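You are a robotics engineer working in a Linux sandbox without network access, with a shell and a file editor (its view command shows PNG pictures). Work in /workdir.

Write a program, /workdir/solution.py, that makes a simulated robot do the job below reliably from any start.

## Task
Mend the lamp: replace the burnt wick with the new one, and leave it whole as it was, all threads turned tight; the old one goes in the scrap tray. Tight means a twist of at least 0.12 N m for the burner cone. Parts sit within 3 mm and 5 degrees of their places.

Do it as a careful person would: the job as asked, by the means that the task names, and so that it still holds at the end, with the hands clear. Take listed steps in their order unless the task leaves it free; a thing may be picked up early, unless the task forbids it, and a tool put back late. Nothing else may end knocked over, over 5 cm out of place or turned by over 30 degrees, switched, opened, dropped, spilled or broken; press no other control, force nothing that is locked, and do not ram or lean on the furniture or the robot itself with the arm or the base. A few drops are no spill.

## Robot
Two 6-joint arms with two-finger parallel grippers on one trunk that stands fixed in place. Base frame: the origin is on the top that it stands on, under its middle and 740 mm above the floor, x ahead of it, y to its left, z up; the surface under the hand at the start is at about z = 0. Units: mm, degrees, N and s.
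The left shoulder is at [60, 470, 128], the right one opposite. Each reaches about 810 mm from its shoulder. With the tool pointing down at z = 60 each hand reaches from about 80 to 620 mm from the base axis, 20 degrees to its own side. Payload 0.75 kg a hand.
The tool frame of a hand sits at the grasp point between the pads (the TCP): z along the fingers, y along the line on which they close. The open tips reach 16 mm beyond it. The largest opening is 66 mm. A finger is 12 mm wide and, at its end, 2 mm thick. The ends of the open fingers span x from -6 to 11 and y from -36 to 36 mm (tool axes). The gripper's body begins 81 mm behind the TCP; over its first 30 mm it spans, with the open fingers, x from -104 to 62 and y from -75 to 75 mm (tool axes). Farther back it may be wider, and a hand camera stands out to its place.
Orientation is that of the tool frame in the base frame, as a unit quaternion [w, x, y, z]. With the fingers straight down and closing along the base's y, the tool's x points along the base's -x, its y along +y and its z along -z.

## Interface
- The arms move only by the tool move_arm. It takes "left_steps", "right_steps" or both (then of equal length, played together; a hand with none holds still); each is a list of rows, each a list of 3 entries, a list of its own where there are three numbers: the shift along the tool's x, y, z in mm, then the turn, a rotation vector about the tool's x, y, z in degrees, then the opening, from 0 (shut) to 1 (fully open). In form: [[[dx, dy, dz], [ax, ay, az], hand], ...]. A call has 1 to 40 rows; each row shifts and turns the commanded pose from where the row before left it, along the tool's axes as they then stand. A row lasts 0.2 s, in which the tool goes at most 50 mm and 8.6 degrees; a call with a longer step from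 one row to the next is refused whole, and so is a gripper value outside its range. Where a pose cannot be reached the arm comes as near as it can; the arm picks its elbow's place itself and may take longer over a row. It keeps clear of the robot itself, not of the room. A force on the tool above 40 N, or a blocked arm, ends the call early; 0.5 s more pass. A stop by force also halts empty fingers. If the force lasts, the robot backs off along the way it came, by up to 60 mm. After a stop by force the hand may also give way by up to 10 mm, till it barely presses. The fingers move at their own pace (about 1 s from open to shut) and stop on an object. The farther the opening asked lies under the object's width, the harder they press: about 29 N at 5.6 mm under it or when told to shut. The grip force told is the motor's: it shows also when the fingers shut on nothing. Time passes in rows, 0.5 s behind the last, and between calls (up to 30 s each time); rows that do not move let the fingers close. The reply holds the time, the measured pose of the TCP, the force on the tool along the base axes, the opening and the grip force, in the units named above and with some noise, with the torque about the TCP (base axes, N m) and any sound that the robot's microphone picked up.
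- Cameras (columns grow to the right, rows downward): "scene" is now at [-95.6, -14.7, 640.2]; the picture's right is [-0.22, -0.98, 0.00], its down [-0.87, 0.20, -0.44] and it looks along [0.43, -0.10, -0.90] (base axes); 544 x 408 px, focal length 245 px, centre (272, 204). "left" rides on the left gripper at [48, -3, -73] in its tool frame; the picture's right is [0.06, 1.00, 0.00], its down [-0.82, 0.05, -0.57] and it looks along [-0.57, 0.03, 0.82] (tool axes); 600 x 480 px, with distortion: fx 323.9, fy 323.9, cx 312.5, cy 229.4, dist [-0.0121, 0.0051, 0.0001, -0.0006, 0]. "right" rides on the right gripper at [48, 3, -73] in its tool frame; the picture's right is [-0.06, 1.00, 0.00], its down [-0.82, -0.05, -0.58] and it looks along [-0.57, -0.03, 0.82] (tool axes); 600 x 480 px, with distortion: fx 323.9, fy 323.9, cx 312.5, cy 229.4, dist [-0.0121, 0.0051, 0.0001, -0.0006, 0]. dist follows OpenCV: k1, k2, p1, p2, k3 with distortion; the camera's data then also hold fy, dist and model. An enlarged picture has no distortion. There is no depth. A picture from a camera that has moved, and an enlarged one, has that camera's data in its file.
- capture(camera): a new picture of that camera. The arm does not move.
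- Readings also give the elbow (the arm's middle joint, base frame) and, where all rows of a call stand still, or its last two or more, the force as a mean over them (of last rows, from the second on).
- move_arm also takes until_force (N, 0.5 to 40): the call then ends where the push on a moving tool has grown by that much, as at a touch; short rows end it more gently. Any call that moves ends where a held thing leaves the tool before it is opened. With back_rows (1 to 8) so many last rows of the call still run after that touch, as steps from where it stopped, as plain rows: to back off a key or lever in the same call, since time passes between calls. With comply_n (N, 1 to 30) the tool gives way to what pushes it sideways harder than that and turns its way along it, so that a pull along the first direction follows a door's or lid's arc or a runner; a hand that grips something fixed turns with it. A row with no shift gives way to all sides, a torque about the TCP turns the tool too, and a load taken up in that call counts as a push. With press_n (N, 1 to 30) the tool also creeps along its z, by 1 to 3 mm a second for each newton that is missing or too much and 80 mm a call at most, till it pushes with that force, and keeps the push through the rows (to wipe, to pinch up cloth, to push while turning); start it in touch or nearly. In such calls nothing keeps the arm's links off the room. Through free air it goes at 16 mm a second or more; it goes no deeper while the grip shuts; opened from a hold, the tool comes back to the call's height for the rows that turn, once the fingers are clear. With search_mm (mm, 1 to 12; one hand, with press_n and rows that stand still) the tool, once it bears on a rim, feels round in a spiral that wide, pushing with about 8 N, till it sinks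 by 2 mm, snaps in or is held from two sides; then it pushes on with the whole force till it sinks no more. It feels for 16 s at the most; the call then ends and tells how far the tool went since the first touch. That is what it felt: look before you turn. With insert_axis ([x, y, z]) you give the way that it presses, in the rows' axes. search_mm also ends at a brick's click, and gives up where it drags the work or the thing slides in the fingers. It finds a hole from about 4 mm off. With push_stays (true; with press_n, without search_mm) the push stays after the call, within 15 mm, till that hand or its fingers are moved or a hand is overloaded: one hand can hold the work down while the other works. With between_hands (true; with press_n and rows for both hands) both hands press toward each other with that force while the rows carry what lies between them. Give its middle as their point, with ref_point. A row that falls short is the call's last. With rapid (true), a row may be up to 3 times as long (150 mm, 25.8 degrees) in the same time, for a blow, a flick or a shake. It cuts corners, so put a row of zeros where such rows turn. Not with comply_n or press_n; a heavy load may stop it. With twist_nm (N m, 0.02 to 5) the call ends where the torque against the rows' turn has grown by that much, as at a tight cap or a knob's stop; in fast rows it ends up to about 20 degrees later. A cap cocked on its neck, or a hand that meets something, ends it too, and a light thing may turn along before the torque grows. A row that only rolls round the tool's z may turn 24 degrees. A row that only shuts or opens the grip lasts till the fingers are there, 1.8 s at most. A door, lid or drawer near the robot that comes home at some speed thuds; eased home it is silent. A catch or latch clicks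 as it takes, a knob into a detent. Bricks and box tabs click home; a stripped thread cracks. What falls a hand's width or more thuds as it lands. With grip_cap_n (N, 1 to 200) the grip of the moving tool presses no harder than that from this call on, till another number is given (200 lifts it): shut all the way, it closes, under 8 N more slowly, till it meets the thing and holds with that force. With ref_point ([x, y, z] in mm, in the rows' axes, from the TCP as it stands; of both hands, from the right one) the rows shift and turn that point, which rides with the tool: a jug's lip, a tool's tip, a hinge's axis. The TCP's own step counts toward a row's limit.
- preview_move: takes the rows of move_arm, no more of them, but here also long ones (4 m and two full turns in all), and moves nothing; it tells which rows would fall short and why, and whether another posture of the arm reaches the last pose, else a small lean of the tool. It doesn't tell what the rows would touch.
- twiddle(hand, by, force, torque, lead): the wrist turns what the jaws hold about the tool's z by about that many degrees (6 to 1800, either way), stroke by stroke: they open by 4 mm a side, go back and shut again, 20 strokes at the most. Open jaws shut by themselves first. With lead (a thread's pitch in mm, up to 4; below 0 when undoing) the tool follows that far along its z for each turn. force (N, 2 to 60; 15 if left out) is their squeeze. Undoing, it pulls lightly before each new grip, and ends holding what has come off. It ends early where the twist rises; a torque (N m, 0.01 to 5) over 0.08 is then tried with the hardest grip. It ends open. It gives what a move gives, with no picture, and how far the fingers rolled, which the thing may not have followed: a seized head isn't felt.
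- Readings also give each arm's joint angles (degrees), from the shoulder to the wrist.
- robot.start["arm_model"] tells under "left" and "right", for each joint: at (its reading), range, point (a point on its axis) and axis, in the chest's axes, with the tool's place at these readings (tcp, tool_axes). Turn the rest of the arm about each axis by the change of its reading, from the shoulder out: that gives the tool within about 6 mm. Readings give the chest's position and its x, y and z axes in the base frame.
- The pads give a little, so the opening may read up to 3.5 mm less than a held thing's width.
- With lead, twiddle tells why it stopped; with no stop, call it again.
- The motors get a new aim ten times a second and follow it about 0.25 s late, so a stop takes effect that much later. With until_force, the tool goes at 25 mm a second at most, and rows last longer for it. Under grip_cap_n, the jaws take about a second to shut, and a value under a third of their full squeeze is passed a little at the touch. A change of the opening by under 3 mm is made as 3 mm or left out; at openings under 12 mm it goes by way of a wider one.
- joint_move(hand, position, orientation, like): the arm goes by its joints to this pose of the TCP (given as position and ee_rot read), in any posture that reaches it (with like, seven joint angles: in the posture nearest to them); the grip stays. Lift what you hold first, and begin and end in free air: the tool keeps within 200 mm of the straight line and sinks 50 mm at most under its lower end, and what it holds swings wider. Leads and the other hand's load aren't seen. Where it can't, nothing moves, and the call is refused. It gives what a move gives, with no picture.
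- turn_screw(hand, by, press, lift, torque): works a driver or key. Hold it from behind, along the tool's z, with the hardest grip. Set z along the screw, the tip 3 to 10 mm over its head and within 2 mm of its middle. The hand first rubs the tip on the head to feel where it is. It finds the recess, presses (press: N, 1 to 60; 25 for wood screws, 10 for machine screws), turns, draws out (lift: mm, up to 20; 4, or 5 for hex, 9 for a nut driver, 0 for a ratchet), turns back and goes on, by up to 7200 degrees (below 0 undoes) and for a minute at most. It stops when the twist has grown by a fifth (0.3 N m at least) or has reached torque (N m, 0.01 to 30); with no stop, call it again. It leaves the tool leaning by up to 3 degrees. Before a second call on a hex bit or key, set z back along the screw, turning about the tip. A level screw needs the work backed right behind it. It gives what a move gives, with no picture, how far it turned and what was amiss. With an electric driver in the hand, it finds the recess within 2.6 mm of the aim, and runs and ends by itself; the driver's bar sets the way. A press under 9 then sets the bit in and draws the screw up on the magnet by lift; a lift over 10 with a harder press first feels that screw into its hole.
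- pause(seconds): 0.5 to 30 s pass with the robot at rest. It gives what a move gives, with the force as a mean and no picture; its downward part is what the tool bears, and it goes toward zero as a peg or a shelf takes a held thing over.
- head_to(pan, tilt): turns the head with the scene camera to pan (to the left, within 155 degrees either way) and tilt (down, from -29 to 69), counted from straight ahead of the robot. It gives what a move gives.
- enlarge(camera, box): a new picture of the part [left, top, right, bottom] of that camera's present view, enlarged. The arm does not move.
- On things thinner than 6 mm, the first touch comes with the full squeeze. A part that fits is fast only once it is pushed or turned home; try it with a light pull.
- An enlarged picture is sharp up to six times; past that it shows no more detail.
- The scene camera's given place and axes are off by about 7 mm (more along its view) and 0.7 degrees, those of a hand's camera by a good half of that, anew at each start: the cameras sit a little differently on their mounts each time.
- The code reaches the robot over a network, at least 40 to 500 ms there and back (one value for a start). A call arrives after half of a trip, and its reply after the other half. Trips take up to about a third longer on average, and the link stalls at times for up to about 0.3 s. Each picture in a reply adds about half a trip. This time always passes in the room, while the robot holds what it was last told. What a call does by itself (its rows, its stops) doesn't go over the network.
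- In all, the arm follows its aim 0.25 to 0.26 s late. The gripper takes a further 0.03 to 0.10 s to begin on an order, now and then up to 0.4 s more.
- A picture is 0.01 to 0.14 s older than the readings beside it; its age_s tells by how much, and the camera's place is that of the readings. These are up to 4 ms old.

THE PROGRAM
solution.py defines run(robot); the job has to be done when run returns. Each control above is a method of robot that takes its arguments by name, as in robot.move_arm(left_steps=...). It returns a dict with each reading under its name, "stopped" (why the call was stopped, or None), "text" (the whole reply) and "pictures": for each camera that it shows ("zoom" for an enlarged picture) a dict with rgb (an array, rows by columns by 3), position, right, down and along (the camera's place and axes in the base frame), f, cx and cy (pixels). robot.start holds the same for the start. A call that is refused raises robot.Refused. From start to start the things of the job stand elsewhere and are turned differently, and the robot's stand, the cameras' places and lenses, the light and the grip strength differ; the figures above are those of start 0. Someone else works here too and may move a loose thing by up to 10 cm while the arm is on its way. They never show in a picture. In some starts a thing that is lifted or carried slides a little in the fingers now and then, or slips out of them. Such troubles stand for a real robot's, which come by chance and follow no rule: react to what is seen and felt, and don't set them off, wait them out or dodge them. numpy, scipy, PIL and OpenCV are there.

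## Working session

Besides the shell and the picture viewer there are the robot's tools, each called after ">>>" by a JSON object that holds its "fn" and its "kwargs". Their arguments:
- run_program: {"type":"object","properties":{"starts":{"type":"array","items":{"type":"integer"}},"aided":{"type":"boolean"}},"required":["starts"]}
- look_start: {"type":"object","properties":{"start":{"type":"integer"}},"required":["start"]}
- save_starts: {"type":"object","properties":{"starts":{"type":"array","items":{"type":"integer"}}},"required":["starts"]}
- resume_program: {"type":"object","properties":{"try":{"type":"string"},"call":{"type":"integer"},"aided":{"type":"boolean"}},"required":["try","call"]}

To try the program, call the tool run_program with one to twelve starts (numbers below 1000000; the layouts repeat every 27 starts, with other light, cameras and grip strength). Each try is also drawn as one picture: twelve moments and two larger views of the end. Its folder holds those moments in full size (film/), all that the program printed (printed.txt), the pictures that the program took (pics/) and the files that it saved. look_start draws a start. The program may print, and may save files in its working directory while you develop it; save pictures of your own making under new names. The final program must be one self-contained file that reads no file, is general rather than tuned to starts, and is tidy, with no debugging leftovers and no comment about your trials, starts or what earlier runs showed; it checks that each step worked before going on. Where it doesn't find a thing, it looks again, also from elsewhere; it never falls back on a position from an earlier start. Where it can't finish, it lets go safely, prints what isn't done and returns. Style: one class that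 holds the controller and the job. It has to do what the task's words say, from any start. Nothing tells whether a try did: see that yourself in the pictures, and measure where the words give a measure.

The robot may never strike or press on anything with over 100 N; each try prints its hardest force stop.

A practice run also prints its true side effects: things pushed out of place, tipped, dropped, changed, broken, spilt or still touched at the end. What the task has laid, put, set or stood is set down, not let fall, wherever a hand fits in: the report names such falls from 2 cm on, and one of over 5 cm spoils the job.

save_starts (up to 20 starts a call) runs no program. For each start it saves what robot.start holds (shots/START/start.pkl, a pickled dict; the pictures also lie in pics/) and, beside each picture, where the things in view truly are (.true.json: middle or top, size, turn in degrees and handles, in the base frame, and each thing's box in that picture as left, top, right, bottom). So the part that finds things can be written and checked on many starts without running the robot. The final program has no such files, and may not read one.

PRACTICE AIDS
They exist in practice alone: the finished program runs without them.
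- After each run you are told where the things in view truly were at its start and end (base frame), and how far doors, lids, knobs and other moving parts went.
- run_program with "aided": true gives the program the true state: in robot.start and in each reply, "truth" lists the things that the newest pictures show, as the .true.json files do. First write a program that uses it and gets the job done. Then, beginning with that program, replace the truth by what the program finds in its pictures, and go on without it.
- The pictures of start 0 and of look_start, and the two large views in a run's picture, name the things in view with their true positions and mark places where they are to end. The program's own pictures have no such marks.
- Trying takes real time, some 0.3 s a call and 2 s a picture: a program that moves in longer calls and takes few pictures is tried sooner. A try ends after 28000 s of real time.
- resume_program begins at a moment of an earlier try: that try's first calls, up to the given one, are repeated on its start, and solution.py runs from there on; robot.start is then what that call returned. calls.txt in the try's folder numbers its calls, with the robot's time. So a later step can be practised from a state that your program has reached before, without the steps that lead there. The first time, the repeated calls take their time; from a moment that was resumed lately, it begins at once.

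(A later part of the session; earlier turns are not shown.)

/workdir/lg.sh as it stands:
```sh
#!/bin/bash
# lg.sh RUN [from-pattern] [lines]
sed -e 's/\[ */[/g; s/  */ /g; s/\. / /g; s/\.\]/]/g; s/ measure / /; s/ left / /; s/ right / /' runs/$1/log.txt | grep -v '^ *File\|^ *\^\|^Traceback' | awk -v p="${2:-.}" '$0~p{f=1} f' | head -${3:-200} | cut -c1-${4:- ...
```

```bash
cd /workdir && cat src/d_plan.py; sed -n 1,330p src/e_job.py
```

```text
    # ---------------------------------------------------------------- planning

    def hand_points(self, hand, opening):
        """Points on the fingers, the gripper's body and what it holds, in the tool frame."""
        points = [(x, side * (opening / 2 + y), 16.7 - depth)
                  for depth, side in product((0, 6, 14, 24, 36, 50, 65, 80), (1, -1))
                  for x, y in product((-2 - 0.17 * depth, 9 + 0.23 * depth), (0, 2 + 0.3 * depth))]
        for x, y, z in product(np.linspace(-104, 62, 7), np.linspace(-75, 75, 7), (-81, -111, -160)):
            if z == -81 or abs(y) == 75 or abs(x + 21) == 83:
                rounded = 110 / max(np.hypot(x, y), 110)
                points.append((x * rounded, y * rounded, z))
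        if self.held(hand):
            point, axes = self.local_pose(self.held(hand))
            points += [point + axes @ (r * np.cos(angle), r * np.sin(angle), z)
                       for r, z in self.bands(self.held(hand))[0].reshape(-1, 2)[::3]
                       for angle in np.radians(np.arange(0, 360, 45))]
        return np.array(points)

    def distance(self, name, points):
        """About how far points are from a thing; below zero inside it or under an overhang."""
        point, axes = self.pose(name)
        x, y, z = np.moveaxis((points - point) @ axes, -1, 0)
        if name in FACES:
            half, (y0, z0), (y1, z1), _ = FACES[name][0]
            above = ((z - z0) * (y1 - y0) - (y - y0) * (z1 - z0)) / np.hypot(y1 - y0, z1 - z0)
            return np.max([np.abs(x) - half, y0 - y, y - y1, z - z1, above], axis=0)
        radius, nearest = np.hypot(x, y), np.inf
        for r0, z0, r1, z1 in self.bands(name)[0]:
            if z1 > z0:
                nearest = np.minimum(nearest, np.maximum(radius - max(r0, r1), np.maximum(-z, z - z1)))
        return nearest

    def room(self, points, ignore=()):
        """How far points are from the robot's trunk and from all that stands on the table."""
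        x, y, z = np.moveaxis(points, -1, 0)
        gaps = [np.hypot(x - MAST_TOP[0] * z / MAST_TOP[2], y) - 25, np.maximum(np.hypot(x, y) - 55, z - 105)]
        gaps += [np.maximum(np.hypot(x - at[0], y - at[1]) - 110, z - at[2]) for at in self.shoulder.values()]
        gaps += [self.distance(name, points) for name, thing in self.things.items() if not thing.hand and name not in ignore]
        return np.min(gaps, axis=0)

    def clearance(self, hand, joints, opening, ignore=()):
        """Least room round the arm, its hand and its load, for arrays of joint readings.

        The table counts for the gripper's body, and for all of the hand unless it is ignored.
        """
        elbow, wrist, point, axes = self.links(hand, joints + self.offsets(hand))
        own = self.hand_points(hand, opening)
        points = point[..., None, :] + own @ np.swapaxes(axes, -1, -2)
        share = np.linspace(0, 1, 7)[:, None]
        arm = np.concatenate([elbow[..., None, :] + share * (end - elbow)[..., None, :]
                              for end in (wrist, (elbow + self.shoulder[hand]) / 2)], axis=-2)
        low = points[..., own[:, 2] < -80 if "table" in ignore else slice(None), 2]
        return np.min([self.room(points, ignore).min(-1), self.room(arm, ignore).min(-1) - 45, low.min(-1)], axis=0)

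    def choose(self, hand, points, axes, rises, opening, ignore, costs=0.0):
        """Cost and index of the best of some tool poses, from which the tool must also rise so far."""
        joints = self.joints_for(hand, points[:, None] + np.outer(rises, UP), axes[:, None])
        slack = np.minimum(joints - JOINT_LOW, JOINT_HIGH - joints)
        cramped = np.maximum(1 - slack / (20, 8, 45, 40, 8, 20), 0) ** 2
        costs = costs + 4 * cramped.sum(-1).max(-1) + np.abs(joints[:, 0]) @ (0, 0, 0, 0.01, 0, 0.003)
        costs = np.where(self.within_range(joints).all(1), costs, np.inf)
        best = np.inf, 0
        for index in np.argsort(costs):
            if costs[index] >= best[0]:
                break
            room = self.clearance(hand, joints[index], opening, ignore).min()
            if room > 3:
                best = min(best, (costs[index] + np.interp(room, (3, 9, 13, 25), (50, 3, 1, 0)), index))
        return best

    def travel(self, hand, goal):
        """Go to joint readings by the quickest way that keeps clear of everything."""
        start, detours = self.joints[hand], []
        for joints in (start, goal):
            point, axes = self.tool(hand, joints)
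            raised = self.joints_for(hand, point + np.outer((30, 70, 120, 180, 250), UP), axes)
            drawn_in = [np.r_[joints[0], arm, joints[5]] for arm in ((-27, 90, 0, 117), (-5, 70, 0, 115))]
            swung = [np.r_[share * joints[0], joints[1:]] for share in (1.15, 0.88, 0.72)]
            detours.append([joints, *raised[self.within_range(raised)], *drawn_in, *swung])
        ways = [self.through([start, first, second, goal]) for first, second in product(*detours)]
        best = np.inf, None
        for path in sorted(ways, key=len):
            if len(path) < best[0]:
                room = self.clearance(hand, np.vstack([start, path]), self.width(hand))
                points = self.tool(hand, np.vstack([start, path]))[0]
                wanted = np.min([room[end] + 0.3 * np.linalg.norm(points - points[end], axis=1) for end in (0, -1)], axis=0)
                if room.min() > min(room[0], room[-1], 10) - 3:
                    best = min(best, (len(path) + 2 * np.max(np.minimum(wanted, 30) - room), path), key=lambda way: way[0])
        if best[1] is None:
            raise RuntimeError(f"the {hand} hand finds no clear way")
        if not self.follow(hand, best[1]):
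            raise LookupError("lamp", f"or something else has stopped the {hand} hand")

    def through(self, corners):
        """Joint readings, row by row, along straight legs between corners."""
        legs = [a + np.outer(self.easing(np.abs((b - a) / JOINT_PACE).max()), b - a)
                for a, b in zip(corners, corners[1:]) if np.abs(b - a).max() > 1e-6]
        return np.vstack(legs or corners[-1:])

    def go(self, hand, point, axes):
        """Travel to a true pose, after the other arm has got out of the way."""
        for other in set(HANDS) - {hand}:
            self.stow(other)
        self.travel(hand, self.joints_for(hand, point, axes))

    def lookout(self, hand, inward, reach=180, height=360):
        """Joint readings for looking over the table from a waist turned inward by so much."""
        heading = -inward if hand == "left" else inward
        point = self.shoulder[hand] * (1, 1, 0) + self.about(2, heading) @ (reach, 0, height)
        return self.joints_for(hand, point, self.pointing_down(heading))

    def stow(self, hand):
        if abs(self.tool(hand)[0][1]) < 380 or self.tool(hand)[0][2] < 300:
            self.travel(hand, self.lookout(hand, 20))

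    # ----------------------------------------------------------------- finding

    def survey(self):
        """Views of the whole table, from the scene camera and from each free hand."""
        views = []
        for hand in HANDS:
            self.stow(hand)
        for hand in HANDS:
            if not self.held(hand):
                self.fingers(hand, FULL_OPENING)
                for inward in (35, 65, 90) if hand == "left" else (65, 90):
                    self.travel(hand, self.lookout(hand, inward))
                    views.append(self.snap(hand))
        return views + [self.snap("scene")]

    def stances(self, name, tilt=0):
        """The heights and axes in which a thing may rest on the table at a tilt."""
        if name in FACES:
            yaws = range(-140, -39, 10) if name == "leaflet" else range(0, 180, 12)
            return [(0, self.about(2, yaw)) for yaw in yaws]
        yaws = range(0, 360, 20) if tilt % 180 else [0]
        return [(self.foot_height(name, tilt), self.about(2, yaw) @ self.about(1, tilt)) for yaw in yaws]

    def foot_height(self, name, tilt):
        """How high the middle of a part's foot is when the part touches the ground at a tilt."""
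        r, z = self.bands(name)[0].reshape(-1, 2).T
        angle = np.radians(tilt)[..., None]
        return np.max(r * np.sin(angle) - z * np.cos(angle), axis=-1)

    def likely_poses(self, name, views, least, sure):
        """Where views may show a thing, the best first, and rather upright than lying."""
        found = self.search(views, name, self.stances(name), CELL.get(name, 120))
        if name in LYING and (not found or found[0][0] < sure):
            found += self.search(views, name, self.stances(name, LYING[name]), 160)
        found.sort(key=lambda each: -each[0] - 0.12 * each[1][1][2, 2])
        return [pose for score, pose in found if score > least and self.has_room(name, pose)]

    def has_room(self, name, pose):
        """Whether a thing can be at a pose; a part is never inside something else."""
        return name not in PARTS or self.room(self.middle(name, pose) + 10 * UP) > -15

    def find(self, name, views):
        """Seek a thing in views and keep its pose; tell whether it was found."""
        poses = self.likely_poses(name, views, 0.6, 0.8)
        if poses:
            self.put(name, *poses[0], sigma=(25, 25, 0.1, 0.05, 0.05, 5))
            for view in sorted(views, key=lambda view: self.off_centre(view, poses[0][0] + 50 * UP)):
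                self.measure(view, name, 6 + view.focal[0] * self.wobble(view), loose=(0,) * 6, least=0.45)
        return bool(poses)

    def find_fallen(self, name, views):
        """Like find, for a part that may have fallen: the likeliest spots are looked at from close by."""
        tried = []
        for pose in self.likely_poses(name, views, 0.5, np.inf):
            if len(tried) < 6 and all(np.linalg.norm(self.middle(name, pose) - spot) > 35 for spot in tried):
                tried.append(self.middle(name, pose))
                self.put(name, *pose)
                if self.examine(name):
                    return True
                self.things.pop(name, None)
        return False

    def off_centre(self, view, point):
        """The angle between a camera's line of sight and a point."""
        eye, axes = self.eye(view)
        return np.arccos((point - eye) @ axes[:, 2] / np.linalg.norm(point - eye))

    def look_around(self, names, fallen=False):
        """Find things, looking again from other places if one does not show."""
        views, reaches = self.survey(), [400, 320]
        for name in names:
            while not (self.find_fallen if fallen else self.find)(name, views):
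                if not reaches:
                    if name in BYSTANDERS:
                        break
                    raise RuntimeError(f"the {name} is nowhere to be seen")
                reach = reaches.pop()
                for hand in HANDS:
                    self.stow(hand)
                for hand in HANDS:
                    if not self.held(hand):
                        for inward in (50, 85):
                            self.travel(hand, self.lookout(hand, inward, reach, 320))
                            views.append(self.snap(hand))
                        self.stow(hand)

    def check_load(self, hand):
        """See how a hand holds its load and return the view."""
        view = self.snap(hand)
        self.measure(view, self.held(hand), 25, loose=(3, 0, 6, 0, 3, 0))
        return view

    def sight(self, hand, name, radius=25):
        """Measure a thing with a hand's camera and return the view.

        The cone looks much alike whichever way it rests, so it takes a good match to count as upright.
        """
        view, lies = self.snap(hand), self.lies(name)
        least = 0.45 if name == "cone" and not lies else 0.23
        if not self.measure(view, name, radius, (15, 15, 0, 0, 0, 10 * lies), least):
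            raise LookupError(name, "is not where it was")
        return view

    def pinpoint(self, hand, name):
        """Like sight, for the lamp or the tray, which a hand may see some way off from where other cameras did."""
        view, slot, merits = self.snap(hand), self.slot[name][:2], {}
        believed, loose = self.state[slot], (15, 15, 0, 0, 0, 10 * (name == "tray"))
        for shift in product(range(-44, 45, 22), repeat=2):
            self.state[slot] = believed + shift
            found = self.best_fit(view, name, 24, loose)
            if found and found.merit > 0.29:
                merits[shift] = found.merit + 0.02 * (shift == (0, 0))
        shift = max(merits, key=merits.get, default=(0, 0))
        self.state[slot] = believed + shift
        self.doubt(name, shift)
        if not merits or not self.measure(view, name, 24, loose):
            raise LookupError(name, "is not where it was")
        return view

    def study_load(self, hand, point, axes):
        """Check the load at a tool pose beside this one, where the bare table is behind it."""
        foot = self.local_pose(self.held(hand))[0]
        sight = axes @ (foot - self.mount[hand][0])
        shifts = np.vstack([self.about(2, np.arange(0, 360, 20)) @ (radius, 0, 0) for radius in (80, 130)])
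        points, feet = point + shifts, point + shifts + axes @ foot
        behind = feet + np.multiply.outer(np.linspace(0, 1, 7), sight * feet[0, 2] / -sight[2])[:, None]
        crowded = np.maximum(np.linspace(45, 75, 7)[:, None] - self.room(behind), 0)
        costs = 0.1 * crowded.mean(0) + 0.2 * crowded.max(0) + 0.01 * np.linalg.norm(shifts, axis=1)
        cost, index = self.choose(hand, points, np.array([axes] * len(points)), (0,), self.width(hand), (), costs)
        self.go(hand, points[index] if cost < np.inf else point, axes)
        self.check_load(hand)

    def face(self, hand, name):
        """Go to where a thing is in plain view of a hand's camera; tell whether the hand reaches."""
        height = 190 if name == "tray" else self.top(name) + (90 if name == "lamp" else 45)
        back, height = (210, 250) if self.held(hand) == "shade" else (15, height)
        heading, lean, farther = np.reshape(np.meshgrid(range(0, 360, 15), (0, -15, 15, -30, 30), (0, 50, 100)), (3, -1))
        axes = self.pointing_down(heading, lean)
        points = self.middle(name) + axes @ (back, 0, -height) - farther[:, None] * axes[..., 2]
        cost, index = self.choose(hand, points, axes, (0,), self.width(hand), (), 0.1 * (np.abs(lean) + farther))
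        if cost < np.inf:
            self.go(hand, points[index], axes[index])
        return cost < np.inf

    def examine(self, name):
        """Look from close by for a part, and at which way it stands or lies; tell whether it is there."""
        middle, reach = self.middle(name), self.top(name) / 2 + 30
        hands = sorted(HANDS, key=lambda hand: np.linalg.norm(middle - self.shoulder[hand]))
        hand = next((hand for hand in hands if not self.held(hand) and self.face(hand, name)), None)
        if not hand:
            return False
        view, area, found = self.snap(hand), [(at - reach, at + reach) for at in middle[:2]], []
        for tilt in (0, LYING[name], *CONE_TILTS * (name == "cone")):
            found += self.search([view], name, self.stances(name, tilt), reach / (2 if tilt % 180 else 3), area)
        least = 0.3 if name == "chimney" else 0.42
        found = [(score - 0.001 * np.linalg.norm(self.middle(name, pose) - middle), pose)
                 for score, pose in found if score > least and self.has_room(name, pose)]
        if not found:
            return False
        self.put(name, *max(found, key=lambda each: each[0])[1], sigma=(10, 10, 0.1, 0.05, 0.05, 5))
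        return self.measure(view, name, 10, loose=(0,) * 6)

    def sits(self, view, name):
        """Whether a view shows a part upright in its seat; if it is there at all, it counts as on the lamp."""
        others = [other for other in self.on_lamp if other != name]
        self.stack(others + [name])
        self.measure(view, "lamp", 40)
        self.stack(others)
        self.put(name, *self.seat_pose(name), sigma=(0,) * 6)
        found = self.best_fit(view, name, 12, (1.5, 1.5, 1.5, 1.5, 1.5, 0))
        del self.things[name]
        if not found or found.merit < 0.23:
            return False
        self.stack(others + [name])
        return np.linalg.norm(found.state[self.slot[name]][3:5]) < PARTS[name].tilt

    def in_tray(self, hand, name):
        """Whether a hand's camera, brought over the tray, shows a part in it.

        The tray's dark walls look somewhat like the burnt wick, so near them a better match is needed.
        """
        if not self.face(hand, "tray"):
            return False
        view = self.pinpoint(hand, "tray")
        stances = [(height + TRAY_FLOOR, axes) for tilt in (LYING[name], 0) for height, axes in self.stances(name, tilt)]
        found = self.search([view], name, stances, 120, [(middle - 60, middle + 60) for middle in self.where("tray")[:2]])
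        for score, pose in found:
            inside = -self.distance("tray", self.middle(name, pose))
            if inside > 3 and score > (0.42 if inside > 18 else 0.55):
                return True
        return False

    def middle(self, name, pose=None):
        """The spot of the table under the middle of a thing."""
        point, axes = pose or self.pose(name)
        return (point + (self.top(name) / 2 if name in PARTS else 0) * axes[:, 2]) * (1, 1, 0)

    def lies(self, name):
        return self.pose(name)[1][2, 2] < 0.7

    # ---------------------------------------------------------------- handling

    def stack(self, parts):
        """Record which parts are on the lamp; they are seen as one thing with it."""
        self.on_lamp = parts
        self.shapes["lamp"] = PROFILES["lamp"] + [[(r, z + PARTS[name].seat, surface) for r, z, surface in line]
                                                  for name in parts for line in PROFILES[name]]

    def top(self, name):
        return self.bands(name)[0][:, 1::2].max()

    def top_without(self, name):
        """Height of the lamp without one of its parts."""
        return max([134] + [PARTS[other].seat + self.top(other) for other in self.on_lamp if other != name])

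    def seat_pose(self, name):
        return self.where("lamp") + PARTS[name].seat * UP, np.eye(3)

    def part_pose(self, name):
        return self.seat_pose(name) if name in self.on_lamp else self.pose(name)

    def grasp_point(self, name, axes, pose=None):
        """Where the grasp point of a tool with these axes has to be to grip a part."""
        point, own_axes = pose or self.part_pose(name)
        if name == "cone" and point[2] > 100:
            return point - (TURNING_HEIGHT - point[2]) * axes[..., 2]
        return point + PARTS[name].grip * own_axes[:, 2] - axes @ (2, 0, 14 if own_axes[2, 2] < 0.7 else 10)

    @staticmethod
    def can_stand(name, upward):
        """Whether a part can be stood on the table while its axis has this direction in the tool frame."""
        return upward[2] < -0.4 and PARTS[name].grip + min(upward @ (x, 0, -93) for x in (-106, 60)) > 8

    def plan_grasp(self, hand, name, lean, pose=None):
        """The best grasp of a part at a pose, or else in its seat, with the fingers at an angle to its axis."""
        point, own_axes = pose or self.seat_pose(name)
        support = name if pose else "lamp"
        axes = own_axes @ self.pointing_down(np.arange(0, 360, 15), lean)
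        slant = np.degrees(np.arccos(-axes[:, 2, 2].clip(-1, 1)))
        costs = 0.03 * (abs(lean) + slant) + 30 * (not self.can_stand(name, own_axes[:, 2] @ axes[0]))
        costs[(np.abs(axes[:, 2, 1]) > 0.05) | (slant > (1 if (name, support) == ("cone", "lamp") else 53))] = np.inf
        points = self.grasp_point(name, axes, (point, own_axes))
        top = max(point[2] + self.top(name) * own_axes[2, 2], self.top_without(name) * (support == "lamp"))
        hover = max(top + 33 - points[0, 2], 40)
        lift = max(hover, (self.top_without(name) + 12 - point[2]) * (support == "lamp"))
        cost, index = self.choose(hand, points, axes, (0, hover, lift), PARTS[name].width + 24, (support, "table"), costs)
        return SimpleNamespace(cost=cost, hand=hand, axes=axes[index], hover=hover, lift=lift, support=support)

    def best_grasp(self, name, wanted):
        """The best grasp by either hand; one after which the part must be set down and gripped anew costs more."""
        pose, grasps = None if name in self.on_lamp else self.pose(name), []
        for hand, lean in product(HANDS if pose else [self.lamp_hand], LEANS):
            grasp = self.plan_grasp(hand, name, lean, pose)
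            if hand != wanted:
                grasp.cost += REGRIP_COST
            elif pose and name != "burnt wick" and grasp.cost < np.inf:
                grasp.cost += min(self.plan_grasp(hand, name, lean).cost if abs(lean) <= 30 else np.inf, REGRIP_COST)
            grasps.append(grasp)
        return min(grasps, key=lambda grasp: grasp.cost)

    def close_on(self, name, grasp):
        """Look at a part from above, go down round it and shut the fingers."""
        hand, axes, part = grasp.hand, grasp.axes, PARTS[name]
        self.fingers(hand, FULL_OPENING)
        self.go(hand, self.grasp_point(name, axes) + grasp.hover * UP, axes)
        self.sight(hand, grasp.support, 70)
        self.move(hand, self.grasp_point(name, axes) + grasp.hover * UP, axes, within=2)
        self.sight(hand, grasp.support)
        self.fingers(hand, part.width + 24)
        self.move(hand, self.grasp_point(name, axes), axes, step=8, within=1.2)
        self.measure(self.snap(hand), grasp.support, 12)
        self.squeeze(hand, name)

    def squeeze(self, hand, name):
        self.relax(hand)
        if abs(self.fingers(hand, 0, grip_cap_n=PARTS[name].squeeze) - PARTS[name].width + 1) > 4.5:
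            raise LookupError(name, "has been missed by the fingers")

    def pick(self, name, grasp):
        """Take a part up and tell which hand holds it."""
        hand, raised = grasp.hand, 0.0
        if name == "cone" and name in self.on_lamp:
            raised = self.unscrew(grasp)
        else:
            self.close_on(name, grasp)
        (point, axes), (tool_point, tool_axes) = self.part_pose(name), self.tool(hand)
        self.taken_from[name].append(point)
        point = point + raised * UP
        grip = (point + PARTS[name].grip * axes[:, 2] - tool_point) @ tool_axes * (1, 0, 1)
        along = axes[:, 2] @ tool_axes
        axes = self.about(1, np.degrees(np.arctan2(along[0], along[2])))
        self.put(name, grip - PARTS[name].grip * axes[:, 2], axes, hand, sigma=(0.8, 0.2, 1.5, 0.3, 0.5, 0))
        self.stack([other for other in self.on_lamp if other != name])
        self.doubt("lamp", (1, 1))
        self.move(hand, tool_point + (grasp.lift - raised) * UP, grasp.axes, step=10)
        return hand

    def tool_for(self, hand, foot, axes):
        """Tool poses at which the held part has its foot and axes so."""
        point, own_axes = self.local_pose(self.held(hand))
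        tool_axes = axes @ own_axes.T
        return foot - tool_axes @ point, tool_axes

    def release(self, hand, name, rise):
        """Open the fingers on a part, a little higher up if they are caught, and draw the hand up."""
        width = PARTS[name].width
        self.relax(hand)
        self.things.pop(self.held(hand), None)
        for _ in range(4):
            if self.fingers(hand, width + 16) > width + 10:
                break
            self.fingers(hand, width + 1)
            self.rise(hand, 4, step=2)
        self.rise(hand, rise, step=8)
        self.fingers(hand, FULL_OPENING)

    def free_spots(self, name, hands, wanted_room):
        """Spots on the table for a part, and what speaks against each; putting it back where it was gains nothing."""
        spots = np.array([(x, y, 0.0) for x in range(20, 381, 20) for y in range(-340, 341, 20)])
        room = self.room(spots + 10 * UP) - self.bands(name)[0][:, 0::2].max()
        costs = 0.1 * np.maximum(wanted_room - room, 0) + 0.003 * np.linalg.norm(spots - self.where("lamp"), axis=1)
        for other in self.things.keys() & {"lamp", "tray", "burnt wick", "new wick", "cone"} - {name}:
            needed = 170 if name == "chimney" or other == "lamp" else 110
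            costs += 0.04 * np.maximum(needed - np.linalg.norm(spots - self.where(other), axis=1), 0)
        for point in self.taken_from[name]:
            costs += 12 * (np.linalg.norm(spots[:, :2] - point[:2], axis=1) < 45)
        for hand in hands:
            costs += 0.02 * np.maximum(np.linalg.norm(spots[:, :2] - self.shoulder[hand][:2], axis=1) - 470, 0)
        best = [index for index in np.argsort(costs) if room[index] > 25][:60]
        return spots[best], costs[best]
```

```bash
cd /workdir && sed -n 331,700p src/e_job.py; cat fin.py
```

```text
    def set_down(self, hand, foot, axes):
        """Lower the held part till it rests at a pose, and let it go."""
        name = self.held(hand)
        point, tool_axes = self.tool_for(hand, foot, axes)
        self.move(hand, point + 10 * UP, tool_axes, step=10)
        self.feel_down(hand, point, tool_axes, 15)
        point = np.r_[self.where(name)[:2], foot[2]]
        self.release(hand, name, 50)
        self.put(name, point, axes, sigma=(2, 2, 0.1, 0.05, 0.05, 0))

    def hindrance(self, name, taker, foot, axes):
        """How hard it would be to take up the held part, and those that go under it, if it rested at a pose."""
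        held, state, covariance = self.things[name], self.state.copy(), self.covariance.copy()
        self.put(name, foot, axes)
        cost = 3 * (self.best_grasp(name, taker).cost - REGRIP_COST * (2 if self.lies(name) else 0.5))
        under = self.things.keys() & list(PARTS)[:list(PARTS).index(name)]
        blocked = any(self.best_grasp(other, self.lamp_hand).cost == np.inf for other in under)
        self.things[name], self.state, self.covariance = held, state, covariance
        return np.clip(cost, 0, 30) + 30 * blocked

    def park(self, hand, name, taker):
        """Stand the held part on a free spot where a hand can take it again.

        A part that is held crosswise is laid down instead, so that it can be gripped at a slant.
        """
        tilt = 0.0 if self.can_stand(name, self.local_pose(name)[1][:, 2]) else float(LYING.get(name, 0))
        spots, costs = self.free_spots(name, {hand, taker}, 130 if tilt else 60)
        spot, yaw, spin = np.reshape(np.meshgrid(range(len(spots)), range(0, 360, 20), (0, 180)[:1 + bool(tilt)]), (3, -1))
        axes = self.about(2, yaw) @ self.about(1, tilt) @ self.about(2, spin)
        feet = spots[spot] + self.foot_height(name, tilt) * UP
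        points, tool_axes = self.tool_for(hand, feet, axes)
        costs, tried = costs[spot], np.zeros(len(spot), bool)
        for _ in range(80):
            cost, index = self.choose(hand, points, tool_axes, (0, 45), PARTS[name].width + 24, ("table",), costs)
            if cost == np.inf:
                raise RuntimeError(f"there is no room to set the {name} down")
            if tried[index]:
                break
            alike = (np.linalg.norm(feet - feet[index], axis=1) < 25) & (axes[:, :, 2] @ axes[index, :, 2] > 0.99) & ~tried
            costs[alike] += self.hindrance(name, taker, feet[index], axes[index])
            tried |= alike
        self.go(hand, points[index] + 45 * UP, tool_axes[index])
        self.check_load(hand)
        self.set_down(hand, feet[index], axes[index])
        self.sight(hand, name)

    def scrap(self, hand, name):
        """Lay the held wick in the tray, slanting so that it comes to lie; tell whether the hand reaches."""
        yaw, spin, tilt = np.reshape(np.meshgrid(range(0, 360, 15), (0, 180), (30, 38, 70, LYING[name])), (3, -1))
        axes = self.about(2, yaw) @ self.about(1, tilt) @ self.about(2, spin)
        offsets = self.about(2, yaw) @ (-22, 0, TRAY_FLOOR) + np.outer(self.foot_height(name, tilt), UP)
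        for looked in (False, True):
            points, tool_axes = self.tool_for(hand, self.where("tray") + offsets, axes)
            costs = 0.1 * np.maximum(38 - tilt, 0) + 100 * np.maximum(tool_axes[:, 2, 2] + 0.7, 0)
            cost, index = self.choose(hand, points, tool_axes, (0, 60), 30, ("table", "tray"), costs)
            if cost > 8 + 2 * looked:
                return False
            if not looked:
                self.face(hand, "tray")
                self.check_load(hand)
                self.pinpoint(hand, "tray")
        self.go(hand, points[index] + 60 * UP, tool_axes[index])
        self.set_down(hand, self.where("tray") + offsets[index], axes[index])
        del self.things[name]
        if not self.in_tray(hand, name):
            raise LookupError(name, "does not show in the tray")
        return True

    def plan_seating(self, hand, name, above):
        """How to turn the held part so that the hand can lower it onto the lamp; None if it cannot."""
        if hand != self.lamp_hand or self.local_pose(name)[1][2, 2] > (-0.995 if name == "cone" else -0.85):
            return None
        spins = self.about(2, np.arange(0, 360, 10))
        points, axes = self.tool_for(hand, self.seat_pose(name)[0], spins)
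        costs = 0.0
        if name == "cone":
            costs = 0.1 * np.abs(self.joints_for(hand, points, axes)[:, 5] - self.stroke_range(hand)[0])
        cost, index = self.choose(hand, points, axes, (0, above), PARTS[name].width + 20, ("lamp",), costs)
        return spins[index] if cost < np.inf else None

    def fit_on(self, hand, name):
        """Put the held part in its seat, trying a little beside if it meets the rim; tell whether this grip will do."""
        part = PARTS[name]
        above = self.top_without(name) + 12 - part.seat
        for attempt in range(7):
            spin = self.plan_seating(hand, name, above)
            if spin is not None:
                if name == "shade":
                    self.face(hand, "lamp")
                    self.pinpoint(hand, "lamp")
                else:
                    self.study_load(hand, *self.tool_for(hand, self.seat_pose(name)[0] + (above + 10) * UP, spin))
                spin = self.plan_seating(hand, name, above)
            if spin is None:
                return False
            if self.seat(hand, name, spin, above, self.about(2, 137 * attempt) @ (0.9 * np.sqrt(attempt), 0, 0)):
                break
        else:
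            return False
        if name == "cone":
            self.screw_on(hand)
        self.release(hand, name, max(self.top_without(name), part.seat + self.top(name)) + 40 - self.tool(hand)[0][2])
        self.doubt("lamp", (1, 1))
        if not self.sits(self.snap(hand), name):
            raise LookupError(name, "does not sit as it should")
        return True

    def seat(self, hand, name, spin, above, aside):
        """Lower the held part toward its seat from so far above; tell whether it went in, else lift it again."""
        part, rest = PARTS[name], THREAD_LENGTH * (name == "cone")

        def pose(height):
            return self.tool_for(hand, self.seat_pose(name)[0] + aside + height * UP, spin)

        tip = self.local_pose(name)[0]
        self.go(hand, *pose(above))
        if name == "shade":
            self.check_load(hand)
        else:
            self.sight(hand, "lamp", 50)
        self.move(hand, *pose(above), step=8, within=1.5, tip=tip)
        self.move(hand, *pose(rest + part.entry + 8), step=8, within=1.0, tip=tip)
        if name == "shade":
            self.measure(self.check_load(hand), "lamp", 30, loose=(3, 3, 0, 0, 0, 0))
        else:
            self.sight(hand, "lamp", 20)
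        self.move(hand, *pose(rest + part.entry + 3), step=8, within=0.7, tip=tip)
        if self.feel_down(hand, *pose(rest), 3 if name == "cone" else 8) < part.gap:
            return True
        self.relax(hand)
        self.move(hand, *pose(above), step=6)
        return False

    # -------------------------------------------------------------- the thread

    def cone_joints(self, hand, height, spin):
        """Joint readings for gripping the cone, so far above its seat, with the wrist at an angle."""
        point = self.where("lamp") + (TURNING_HEIGHT + height) * UP
        heading = np.degrees(np.arctan2(*(point - self.shoulder[hand])[1::-1]))
        joints = self.joints_for(hand, point, self.pointing_down(heading))
        return joints + np.multiply.outer(spin - joints[5], np.eye(6)[5])

    def stroke_range(self, hand):
        """The widest range through which the wrist can turn over the lamp without meeting anything."""
        spins = np.arange(-150, 151, 10)
        free = self.clearance(hand, self.cone_joints(hand, 0, spins), 50, ("lamp",)) > 3
        runs = np.split(spins, np.flatnonzero(np.diff(free)) + 1)[int(not free[0])::2]
        if not runs:
            raise RuntimeError("there is no room to turn the cone")
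        return max(runs, key=len)[[0, -1]]

    def turn(self, hand, by, press, pace, **options):
        """Turn the gripped cone along its thread, pressing the lamp down so that it does not turn too.

        Tells how far the wrist went, whether all the way, the twist at the end and how far the hand sank.
        """
        start, (point, axes) = self.joints[hand], self.tool(hand)
        change = self.joints_for(hand, point - THREAD_PITCH * by / 360 * UP, axes) - start + by * np.eye(6)[5]
        lead = self.push_lead(hand, -press * UP)
        self.play(hand, np.array([start + lead] * 2))
        count = int(abs(by) / pace) + 1
        done = self.play(hand, start + lead + np.outer(np.r_[1:count + 1, count, count] / count, change), **options)
        twist = self.reading[hand + "_ft_torque"][2]
        self.relax(hand)
        self.state[self.slot["lamp"][:2]] += (self.tool(hand)[0] - point)[:2]
        self.doubt("lamp", (1, 1))
        return SimpleNamespace(angle=abs(self.joints[hand][5] - start[5]), done=done, twist=twist,
                               slide=point[2] - self.tool(hand)[0][2])

    def regrip(self, hand, height, spin):
        """Let the cone go, turn the wrist back well above it and grip it again."""
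        self.release(hand, "cone", 30)
        self.follow(hand, self.through([self.joints[hand], self.cone_joints(hand, height + 30, spin)]))
        self.sight(hand, "lamp", 60)
        self.fingers(hand, 56)
        self.move(hand, *self.tool(hand, self.cone_joints(hand, height + 25, spin)), step=6)
        self.move(hand, *self.tool(hand, self.cone_joints(hand, height, spin)), step=6, within=1.2)
        self.squeeze(hand, "cone")

    def unscrew(self, grasp):
        """Grip the cone, turn it off its thread and lift it a little; tell how far above its seat it is.

        It is loosened in short strokes, for the fingers slide down toward the lamp's spokes while it is tight.
        """
        hand, needed = grasp.hand, THREAD_ANGLE + 90
        low, high = self.stroke_range(hand)
        grasp.axes = self.tool(hand, self.cone_joints(hand, 0, high))[1]
        self.close_on("cone", grasp)
        turned, tight = 0.0, True
        while turned < 4 * THREAD_ANGLE:
            if tight:
                stroke = self.turn(hand, -40, 6, 4)
                tight = stroke.slide > 3 and turned < 60
            else:
                stroke = self.turn(hand, max(low - self.joints[hand][5], turned - needed), 3, 8)
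            turned += stroke.angle
            if turned > needed - 10:
                point, grasp.axes = self.tool(hand)
                self.rise(hand, 10, step=5)
                lamp = self.best_fit(self.snap(hand), "lamp", 25, (3, 3, 10, 0, 0, 0))
                if not lamp or self.pose("lamp", lamp.state)[0][2] < 4:
                    return THREAD_LENGTH + self.tool(hand)[0][2] - point[2]
                self.move(hand, point, step=3)
                self.relax(hand)
                needed += high - low
            self.regrip(hand, 0, high)
        raise RuntimeError("the cone does not come off its thread")

    def screw_on(self, hand):
        """Turn the cone down its thread till it meets its seat, then tighten it."""
        low, high = self.stroke_range(hand)
        turned = 0.0
        del self.things["cone"]
        self.stack(self.on_lamp + ["cone"])
        while turned < 2.5 * THREAD_ANGLE:
            self.regrip(hand, max(THREAD_LENGTH - THREAD_PITCH * turned / 360, 0), low)
            stroke = self.turn(hand, max(high - 20 - self.joints[hand][5], 10), 3, 6, twist_nm=0.1)
            turned += stroke.angle
            if not stroke.done and any(self.turn(hand, by, 5, 2).twist > TIGHT_TWIST for by in (10, 8, 8, 8)):
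                if turned < 0.7 * THREAD_ANGLE:
                    raise LookupError("cone", "has jammed on its thread")
                return
        raise LookupError("cone", "does not get tight")

    # ----------------------------------------------------------------- the job

    def bring(self, name, place):
        """Take a part to the table, the tray or the lamp, by way of the table if it must change hands."""
        wanted, missing, mishaps = self.lamp_hand, [], []
        for _ in range(20):
            try:
                while missing:
                    self.recover(missing[-1])
                    missing.pop()
                if name not in self.things and name not in self.on_lamp:
                    if place == "tray" and any(self.in_tray(hand, name) for hand in HANDS):
                        return
                    self.look_around([name], name in LYING)
                hand = self.things[name].hand if name in self.things else None
                if not hand:
                    grasp = self.best_grasp(name, wanted)
                    if grasp.cost == np.inf:
                        self.make_room(name, wanted)
                        continue
                    hand = self.pick(name, grasp)
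                if place == "table":
                    return self.park(hand, name, wanted)
                if self.scrap(hand, name) if place == "tray" else self.fit_on(hand, name):
                    return
                if place == "tray":
                    wanted = HANDS[hand == "left"]
                self.park(hand, name, wanted)
            except LookupError as mishap:
                print("The", *mishap.args)
                missing.append(mishap.args[0])
                mishaps.append(mishap.args)
                if mishaps.count(mishap.args) == 3:
                    break
        raise RuntimeError(f"the {name} could not be brought to the {place}")

    def make_room(self, name, wanted):
        """Move aside a part on the table that keeps the hands from another one."""
        for other in sorted(self.things.keys() & PARTS.keys() - {name}):
            thing = self.things.pop(other)
            helps = self.best_grasp(name, wanted).cost < np.inf
            self.things[other] = thing
            if helps and self.best_grasp(other, self.lamp_hand).cost < np.inf:
                return self.bring(other, "table")
        raise LookupError(name, "seems to be where no hand can get at it")

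    def back_off(self):
        """Free the fingers of what they have not taken hold of, and draw low hands straight up."""
        for hand in HANDS:
            if not self.held(hand):
                self.fingers(hand, self.width(hand) + 20)
            point, axes = self.tool(hand)
            heights = [height for height in (30, 60, 90, 140) if point[2] + height < 330
                       and self.within_range(self.joints_for(hand, point + height * UP, axes))]
            if heights:
                self.rise(hand, heights[-1])

    def recover(self, name):
        """After a mishap, find the lamp or the tray again, or see whether a lost part is in its seat."""
        self.back_off()
        if name == "tray":
            return self.look_around([name])
        if name == "lamp" or name in self.on_lamp:
            self.look_around(["lamp"])
            if self.held(self.lamp_hand) and self.face(self.lamp_hand, "lamp"):
                self.pinpoint(self.lamp_hand, "lamp")
            return
        self.things.pop(name, None)
        if all(PARTS[other].seat <= PARTS[name].seat for other in self.on_lamp):
            self.fingers(self.lamp_hand, FULL_OPENING)
            self.face(self.lamp_hand, "lamp")
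            self.sits(self.snap(self.lamp_hand), name)

    def prepare(self):
        """Learn how the hands' cameras sit, find everything and choose the hand that works on the lamp."""
        self.stack(["burnt wick", "cone", "chimney", "shade"])
        for hand in HANDS:
            if not self.measure(self.view_of(hand, self.robot.start["pictures"][hand]), "fingers", 40):
                self.travel(hand, self.lookout(hand, 35))
                self.measure(self.snap(hand), "fingers", 40)
        self.look_around(["lamp", "leaflet", "tray", "block", "new wick"])
        self.lamp_hand = min(HANDS, key=lambda hand: np.linalg.norm(self.where("lamp") - self.shoulder[hand]))

    def withdraw(self):
        """Set down what the hands still hold and draw them back."""
        self.back_off()
        for hand in HANDS:
            if self.held(hand):
                self.park(hand, self.held(hand), hand)
        for hand in HANDS:
            self.stow(hand)

    def attempt(self, action, *arguments):
        """Do a piece of the job and tell whether it worked."""
        try:
            action(*arguments)
        except (RuntimeError, LookupError, ValueError, self.robot.Refused) as trouble:
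            print("Trouble:", *trouble.args)
            return False
        return True

    def mend(self):
        """Do the steps in order. Only a burnt wick that is lost on its way to the tray does not stop the rest."""
        undone = list(STEPS)
        for name, place in STEPS if self.attempt(self.prepare) else ():
            if self.attempt(self.bring, name, place):
                undone.remove((name, place))
            elif place != "tray" or name in self.on_lamp or not self.attempt(self.withdraw):
                break
        self.attempt(self.withdraw)
        if undone:
            print("Not done:", ", ".join(f"{name} to the {place}" for name, place in undone))
        else:
            print("The lamp is mended and the burnt wick is in the tray.")
def run(robot):
    LampMender(robot).mend()
```

```bash
cd /workdir && ./lg.sh 036_start238 "c229" 70 200; tail -30 runs/036_start238/printed.txt | cut -c1-200
```

```text
 c229 t374 shot 42 rec 103 lamp ok m0.73 q0.73 s0 [61.2 140.5 0.1] d[-0.1 -0.1 0 ] true [67 139] z0 tilt 0 yaw -95.0
 c229 t374 shot 42 sits new wick True m0.52 q0.81 s2 d[-0.1 0.6 1.9 0.7 -0.3 0 ] true [66 139] z100 tilt 0 yaw 49.0 | true [67 139] z0 tilt 0 yaw -95.0
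===== c229 t374 cone lamp
 grasp 0.1 z [0.0, -0.0, -1.0] hover 40 lift 40
 c231 t380 travel tcp [238.8 -18.7 68.3] err [-0.1 0.3 1.3] F [-8.4, 18.3, -0.9] Tz 0.04 w 66.0 q [-68 37 66 -3 77 6]
 c232 t380 shot 43 rec 105 cone ok m0.70 q0.70 s0 [238.1 -16.6 -0 ] d[-0.2 0.5 -0 ] true [245 -17] z0 tilt 0 yaw -14.0
 c234 t383 move*2 tcp [237.9 -17.5 67.2] err [-0.8 1 0.2] F [-2.6, 4.5, -6.2] Tz 0.04 w 66.0 q [-68 37 66 -3 78 6]
 c235 t383 shot 44 rec 107 cone ok m0.70 q0.70 s0 [238.1 -16.4 -0 ] d[-0 0.2 -0 ] true [245 -17] z0 tilt 0 yaw -14.0
 c240 t390 move*4 tcp [238.4 -18.5 26.8] err [-0.2 -0.2 -0.2] F [-7.3, 18.7, 0.6] Tz -0.04 w 58.0 q [-68 39 70 -3 71 6]
 c241 t390 shot 45 rec 109 cone ok m0.52 q0.53 s1 [238 -16.2 -0 ] d[-0.1 0.2 -0 ] true [245 -17] z0 tilt 0 yaw -14.0
 relax: F [-7.3, 18.7, 0.6] Tz -0.04 moved [0.2 -0.5 0.1]
 c243 t393 squeeze 25.0 tcp [238.5 -18.2 27.2] F [-4.0, 8.0, -0.1] Tz 0.0 w 33.0 q [-68 39 70 -3 71 6]
 c244 t395 move*1 tcp [237.9 -16.7 56.6] err [-0.6 1.5 -10.6] F [-0.9, 2.2, -8.6] Tz 0.04 w 33.0 q [-68 38 66 -3 77 6]
 choose 0.7 [62.3 142.2 139.3] z [-0.0, -0.0, -1.0]
 c245 t400 travel tcp [182.8 98.6 205.4] err [-1.6 0.9 4.1] F [6.4, -15.2, 2.9] Tz 0.0 w 33.0 q [-70 5 88 -3 85 -131]
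 c246 t400 shot 46 rec 111 cone ok m0.48 q0.48 s0 [181.3 95.9 178.7] d[0.6 0.1 -0.4] inhand [2.6 0.1 26.8] rot [-0 -0.9] true [187 95] z177 tilt 2 yaw 120.0
 choose 0.8 [62.8 143.1 138.8] z [-0.01, -0.02, -1.0]
 c247 t403 travel tcp [62.5 143 192.6] err [-0.3 -0 1.7] F [-0.4, -4.3, 5.9] Tz 0.01 w 33.0 q [-88 -7 105 -3 80 -149]
 c248 t403 shot 47 rec 113 lamp ok m0.71 q0.71 s1 [61.5 140.6 0.1] d[0.3 0.2 0 ] true [67 139] z0 tilt 0 yaw -95.0
 c250 t405 move*2 tcp [63.5 142.8 191.1] err [0.3 -0.5 0.2] F [0.8, -3.3, 6.6] Tz -0.04 w 33.0 q [-88 -7 105 -3 80 -148]
 c255 t412 move*5 tcp [63.3 142.5 157.5] err [0.2 -0.8 0.6] F [-0.2, -2.8, -5.0] Tz -0.02 w 33.0 q [-87 -5 110 -4 74 -148]
 c256 t412 shot 48 rec 115 lamp ok m0.74 q0.74 s0 [61.5 140.5 0.1] d[0 -0.1 -0 ] true [67 139] z0 tilt 0 yaw -95.0
 c261 t417 move*5 tcp [63.6 142.3 152.3] err [0.4 -0.8 0.4] F [1.5, -10.0, 4.9] Tz -0.02 w 33.0 q [-88 -5 110 -3 73 -148]
 c262 t418 feel 6.9 tcp [62.1 143.4 148.2] err [-1 0.2 5.4] F [1.4, -11.1, 4.0] Tz -0.06 w 33.0 q [-88 -5 111 -4 72 -148]
 c263 t419 feel 4.4 tcp [63.1 144.2 146.6] err [-0.1 1 3.7] F [0.1, 12.6, -5.2] Tz 0.04 w 33.0 q [-88 -4 111 -3 72 -149]
 c264 t420 feel 1.9 tcp [65.3 142.2 145.8] err [2.1 -1 3 ] F [-0.1, -12.3, 7.8] Tz -0.04 w 33.0 q [-87 -4 111 -3 72 -149]
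 c265 t421 feel -0.6 tcp [65.3 141.3 145.2] err [2.2 -1.9 2.4] F [-1.0, -4.3, 16.0] Tz -0.02 w 33.0 q [-87 -4 111 -4 71 -148]
 SEAT True
 relax: F [-1.0, -4.3, 16.0] Tz -0.02 moved [0 0 0]
 c268 t426 move*1 tcp [64.5 138 176.9] err [-0.5 -1 -3.2] F [1.7, -0.5, -9.4] Tz 0.0 w 50.0 q [-87 -6 106 -4 77 -149]
 c271 t429 shot 49 rec 117 lamp NO m0.08 q0.09 s2 [61.5 140.5 0.1] d[0 0 0] true [17 171] z0 tilt 0 yaw -115.0
 #### recover lamp
 c273 t434 move*1 tcp [63 140.3 323.4] err [0.2 -0.9 0.6] F [-1.6, 14.3, -12.6] Tz 0.07 w 66.0 q [-88 -3 75 -3 107 -149]
 c275 t440 travel tcp [227.5 409.2 358.2] err [-1.8 0.7 -1.8] F [8.4, -4.3, 10.6] Tz 0.1 w 66.0 q [-17 -28 91 -4 117 1]
 c277 t443 travel tcp [208.3 367.7 359.2] err [0.8 0.8 -0.8] F [-4.6, 4.2, -10.5] Tz -0.05 w 66.0 q [-34 -28 90 -3 117 1]
 c279 t445 travel tcp [135.2 306.7 361.5] err [-1 -0.3 1.5] F [1.7, -1.8, -1.2] Tz 0.08 w 66.0 q [-64 -28 90 -3 117 0]
 c281 t448 travel tcp [61.6 291.4 358.1] err [1.5 1.3 -1.9] F [1.1, 0.5, 3.5] Tz 0.03 w 66.0 q [-89 -28 91 -2 117 1]
 c284 t452 travel tcp [142.8 -301.7 355.9] err [6.7 5 -4.1] F [2.7, 3.6, 5.7] Tz 0.1 w 66.0 q [63 -25 90 -4 115 -6]
 c286 t454 travel tcp [59.3 -292.3 361.9] err [-0.8 -2.4 1.9] F [2.1, 7.1, 9.4] Tz 0.09 w 66.0 q [91 -28 90 -6 114 -4]
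 search lamp 17s [(np.float64(0.83), [12.0, 175.0, -0.0]), (np.float64(0.82), [12.0, 190.0, -0.0]), (np.float64(0.49), [-7.0, 140.0, 0.0]), (np.float64(0.48), [16.0, 219.0, -0.0])]
 c288 t454 shot 52 rec 124 lamp ok m0.51 q0.51 s1 [10.2 171.9 -0 ] d[-1.4 -3.5 0 ] true [17 171] z0 tilt 0 yaw -115.0
 c288 t454 shot 54 rec 125 lamp NO m0.33 q0.33 s1 [10.2 171.9 -0 ] d[0 0 0] true [17 171] z0 tilt 0 yaw -115.0
 c288 t454 shot 55 rec 126 scene lamp ok m0.57 q0.57 s2 [11.6 174.8 -0 ] d[1.4 2.9 0 ] true [17 171] z0 tilt 0 yaw -115.0
 c288 t454 shot 51 rec 127 lamp ok m0.51 q0.52 s3 [11.3 173.9 0 ] d[-0.3 -0.9 0 ] true [17 171] z0 tilt 0 yaw -115.0
 c288 t454 shot 53 rec 128 lamp NO None [11.3 173.9 0 ] d[0 0 0] true [17 171] z0 tilt 0 yaw -115.0
 c288 t454 shot 50 rec 129 lamp NO m0.28 q0.34 s1 [11.3 173.9 0 ] d[0 0 0] true [17 171] z0 tilt 0 yaw -115.0
 grasp 0.0 z [-0.0, -0.0, -1.0] hover 40 lift 52
 c290 t476 travel tcp [226.8 -406.8 359.5] err [-2.5 1.6 -0.5] F [-6.2, -1.2, -10.1] Tz 0.03 w 66.0 q [21 -27 90 -5 115 -4]
 c291 t480 travel tcp [8.2 173.7 185.9] err [-3.1 -0.3 0.4] F [0.9, -0.5, 5.8] Tz 0.04 w 66.0 q [-98 -10 110 -3 80 150]
 c292 t480 shot 56 rec 131 lamp ok m0.68 q0.68 s0 [11.4 174 0 ] d[0.1 0.1 0 ] true [17 171] z0 tilt 0 yaw -115.0
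 c294 t483 move*2 tcp [10.9 174.6 184.8] err [-0.5 0.5 -0.7] F [-0.2, -8.6, 0.5] Tz -0.03 w 66.0 q [-98 -10 110 -3 80 150]
 c295 t483 shot 57 rec 133 lamp ok m0.67 q0.67 s0 [11.4 174 0 ] d[-0 -0 0] true [17 171] z0 tilt 0 yaw -115.0
 c300 t490 move*4 tcp [11.1 173.3 144.7] err [-0.3 -0.7 -0.8] F [0.1, 3.0, -6.8] Tz 0.02 w 58.0 q [-98 -8 116 -3 72 150]
 c301 t490 shot 58 rec 135 lamp ok m0.60 q0.60 s0 [11.4 174 0 ] d[0 0 -0] true [17 171] z0 tilt 0 yaw -115.0
 relax: F [0.1, 3.0, -6.8] Tz 0.02 moved [0 0.1 0.4]
 c303 t493 squeeze 19.9 tcp [11.4 173.4 145.2] F [0.1, -4.6, 2.4] Tz -0.01 w 0.0 q [-98 -9 116 -3 72 150]
 #### recover cone
 c305 t498 move*1 tcp [11.2 173.1 284.5] err [0.1 -0.3 -0.7] F [2.6, 11.1, -10.0] Tz -0.03 w 20.0 q [-98 -10 90 -3 100 150]
 c307 t508 travel tcp [229.8 409.2 361.7] err [0.5 0.7 1.7] F [4.7, -2.2, 0.7] Tz 0.06 w 20.0 q [-18 -27 90 -3 117 1]
 c309 t512 travel tcp [207.5 366.3 358.9] err [-0 -0.5 -1.1] F [6.5, -3.7, 11.0] Tz -0.09 w 65.8 q [-33 -28 91 -3 117 1]
 c311 t514 travel tcp [137.1 307 358.9] err [0.9 -0 -1.1] F [-1.8, 7.0, -12.7] Tz 0.09 w 65.8 q [-63 -27 90 -3 118 1]
 c313 t516 travel tcp [59.9 290.6 359.9] err [-0.2 0.5 -0.1] F [0.8, -8.6, 11.1] Tz 0.03 w 65.8 q [-89 -28 90 -2 117 1]
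 c316 t521 travel tcp [138.2 -306.5 358.9] err [2.1 0.2 -1.1] F [3.9, 3.9, 5.1] Tz 0.08 w 66.0 q [64 -27 90 -6 114 -4]
 c318 t523 travel tcp [60.6 -288.3 360 ] err [0.5 1.6 0 ] F [2.3, 0.2, -1.6] Tz 0.06 w 66.0 q [90 -27 89 -5 115 -5]
 search lamp 16s [(np.float64(0.83), [11.0, 175.0, -0.0]), (np.float64(0.82), [13.0, 191.0, -0.0]), (np.float64(0.51), [7.0, 131.0, 0.0]), (np.float64(0.5), [38.0, 217.0, 0.0])]
 c320 t523 shot 61 rec 142 lamp ok m0.53 q0.53 s0 [10.7 171.8 -0 ] d[-0.7 -3.2 0 ] true [17 171] z0 tilt 0 yaw -115.0
 c320 t523 shot 63 rec 143 lamp NO m0.32 q0.33 s1 [10.7 171.8 -0 ] d[0 0 0] true [17 171] z0 tilt 0 yaw -115.0
 c320 t523 shot 64 rec 144 scene lamp ok m0.56 q0.57 s2 [11.4 174.4 -0 ] d[0.7 2.6 -0 ] true [17 171] z0 tilt 0 yaw -115.0
 c320 t523 shot 60 rec 145 lamp ok m0.50 q0.51 s2 [11.2 173.8 0 ] d[-0.2 -0.6 0 ] true [17 171] z0 tilt 0 yaw -115.0
 c320 t523 shot 62 rec 146 lamp NO None [11.2 173.8 0 ] d[0 0 0] true [17 171] z0 tilt 0 yaw -115.0
The lamp is not where it was
The cone has been missed by the fingers
The cone has been missed by the fingers
The cone has been missed by the fingers
Trouble: the cone could not be brought to the lamp
Not done: cone to the lamp, chimney to the lamp, shade to the lamp
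finished c370 t646
```

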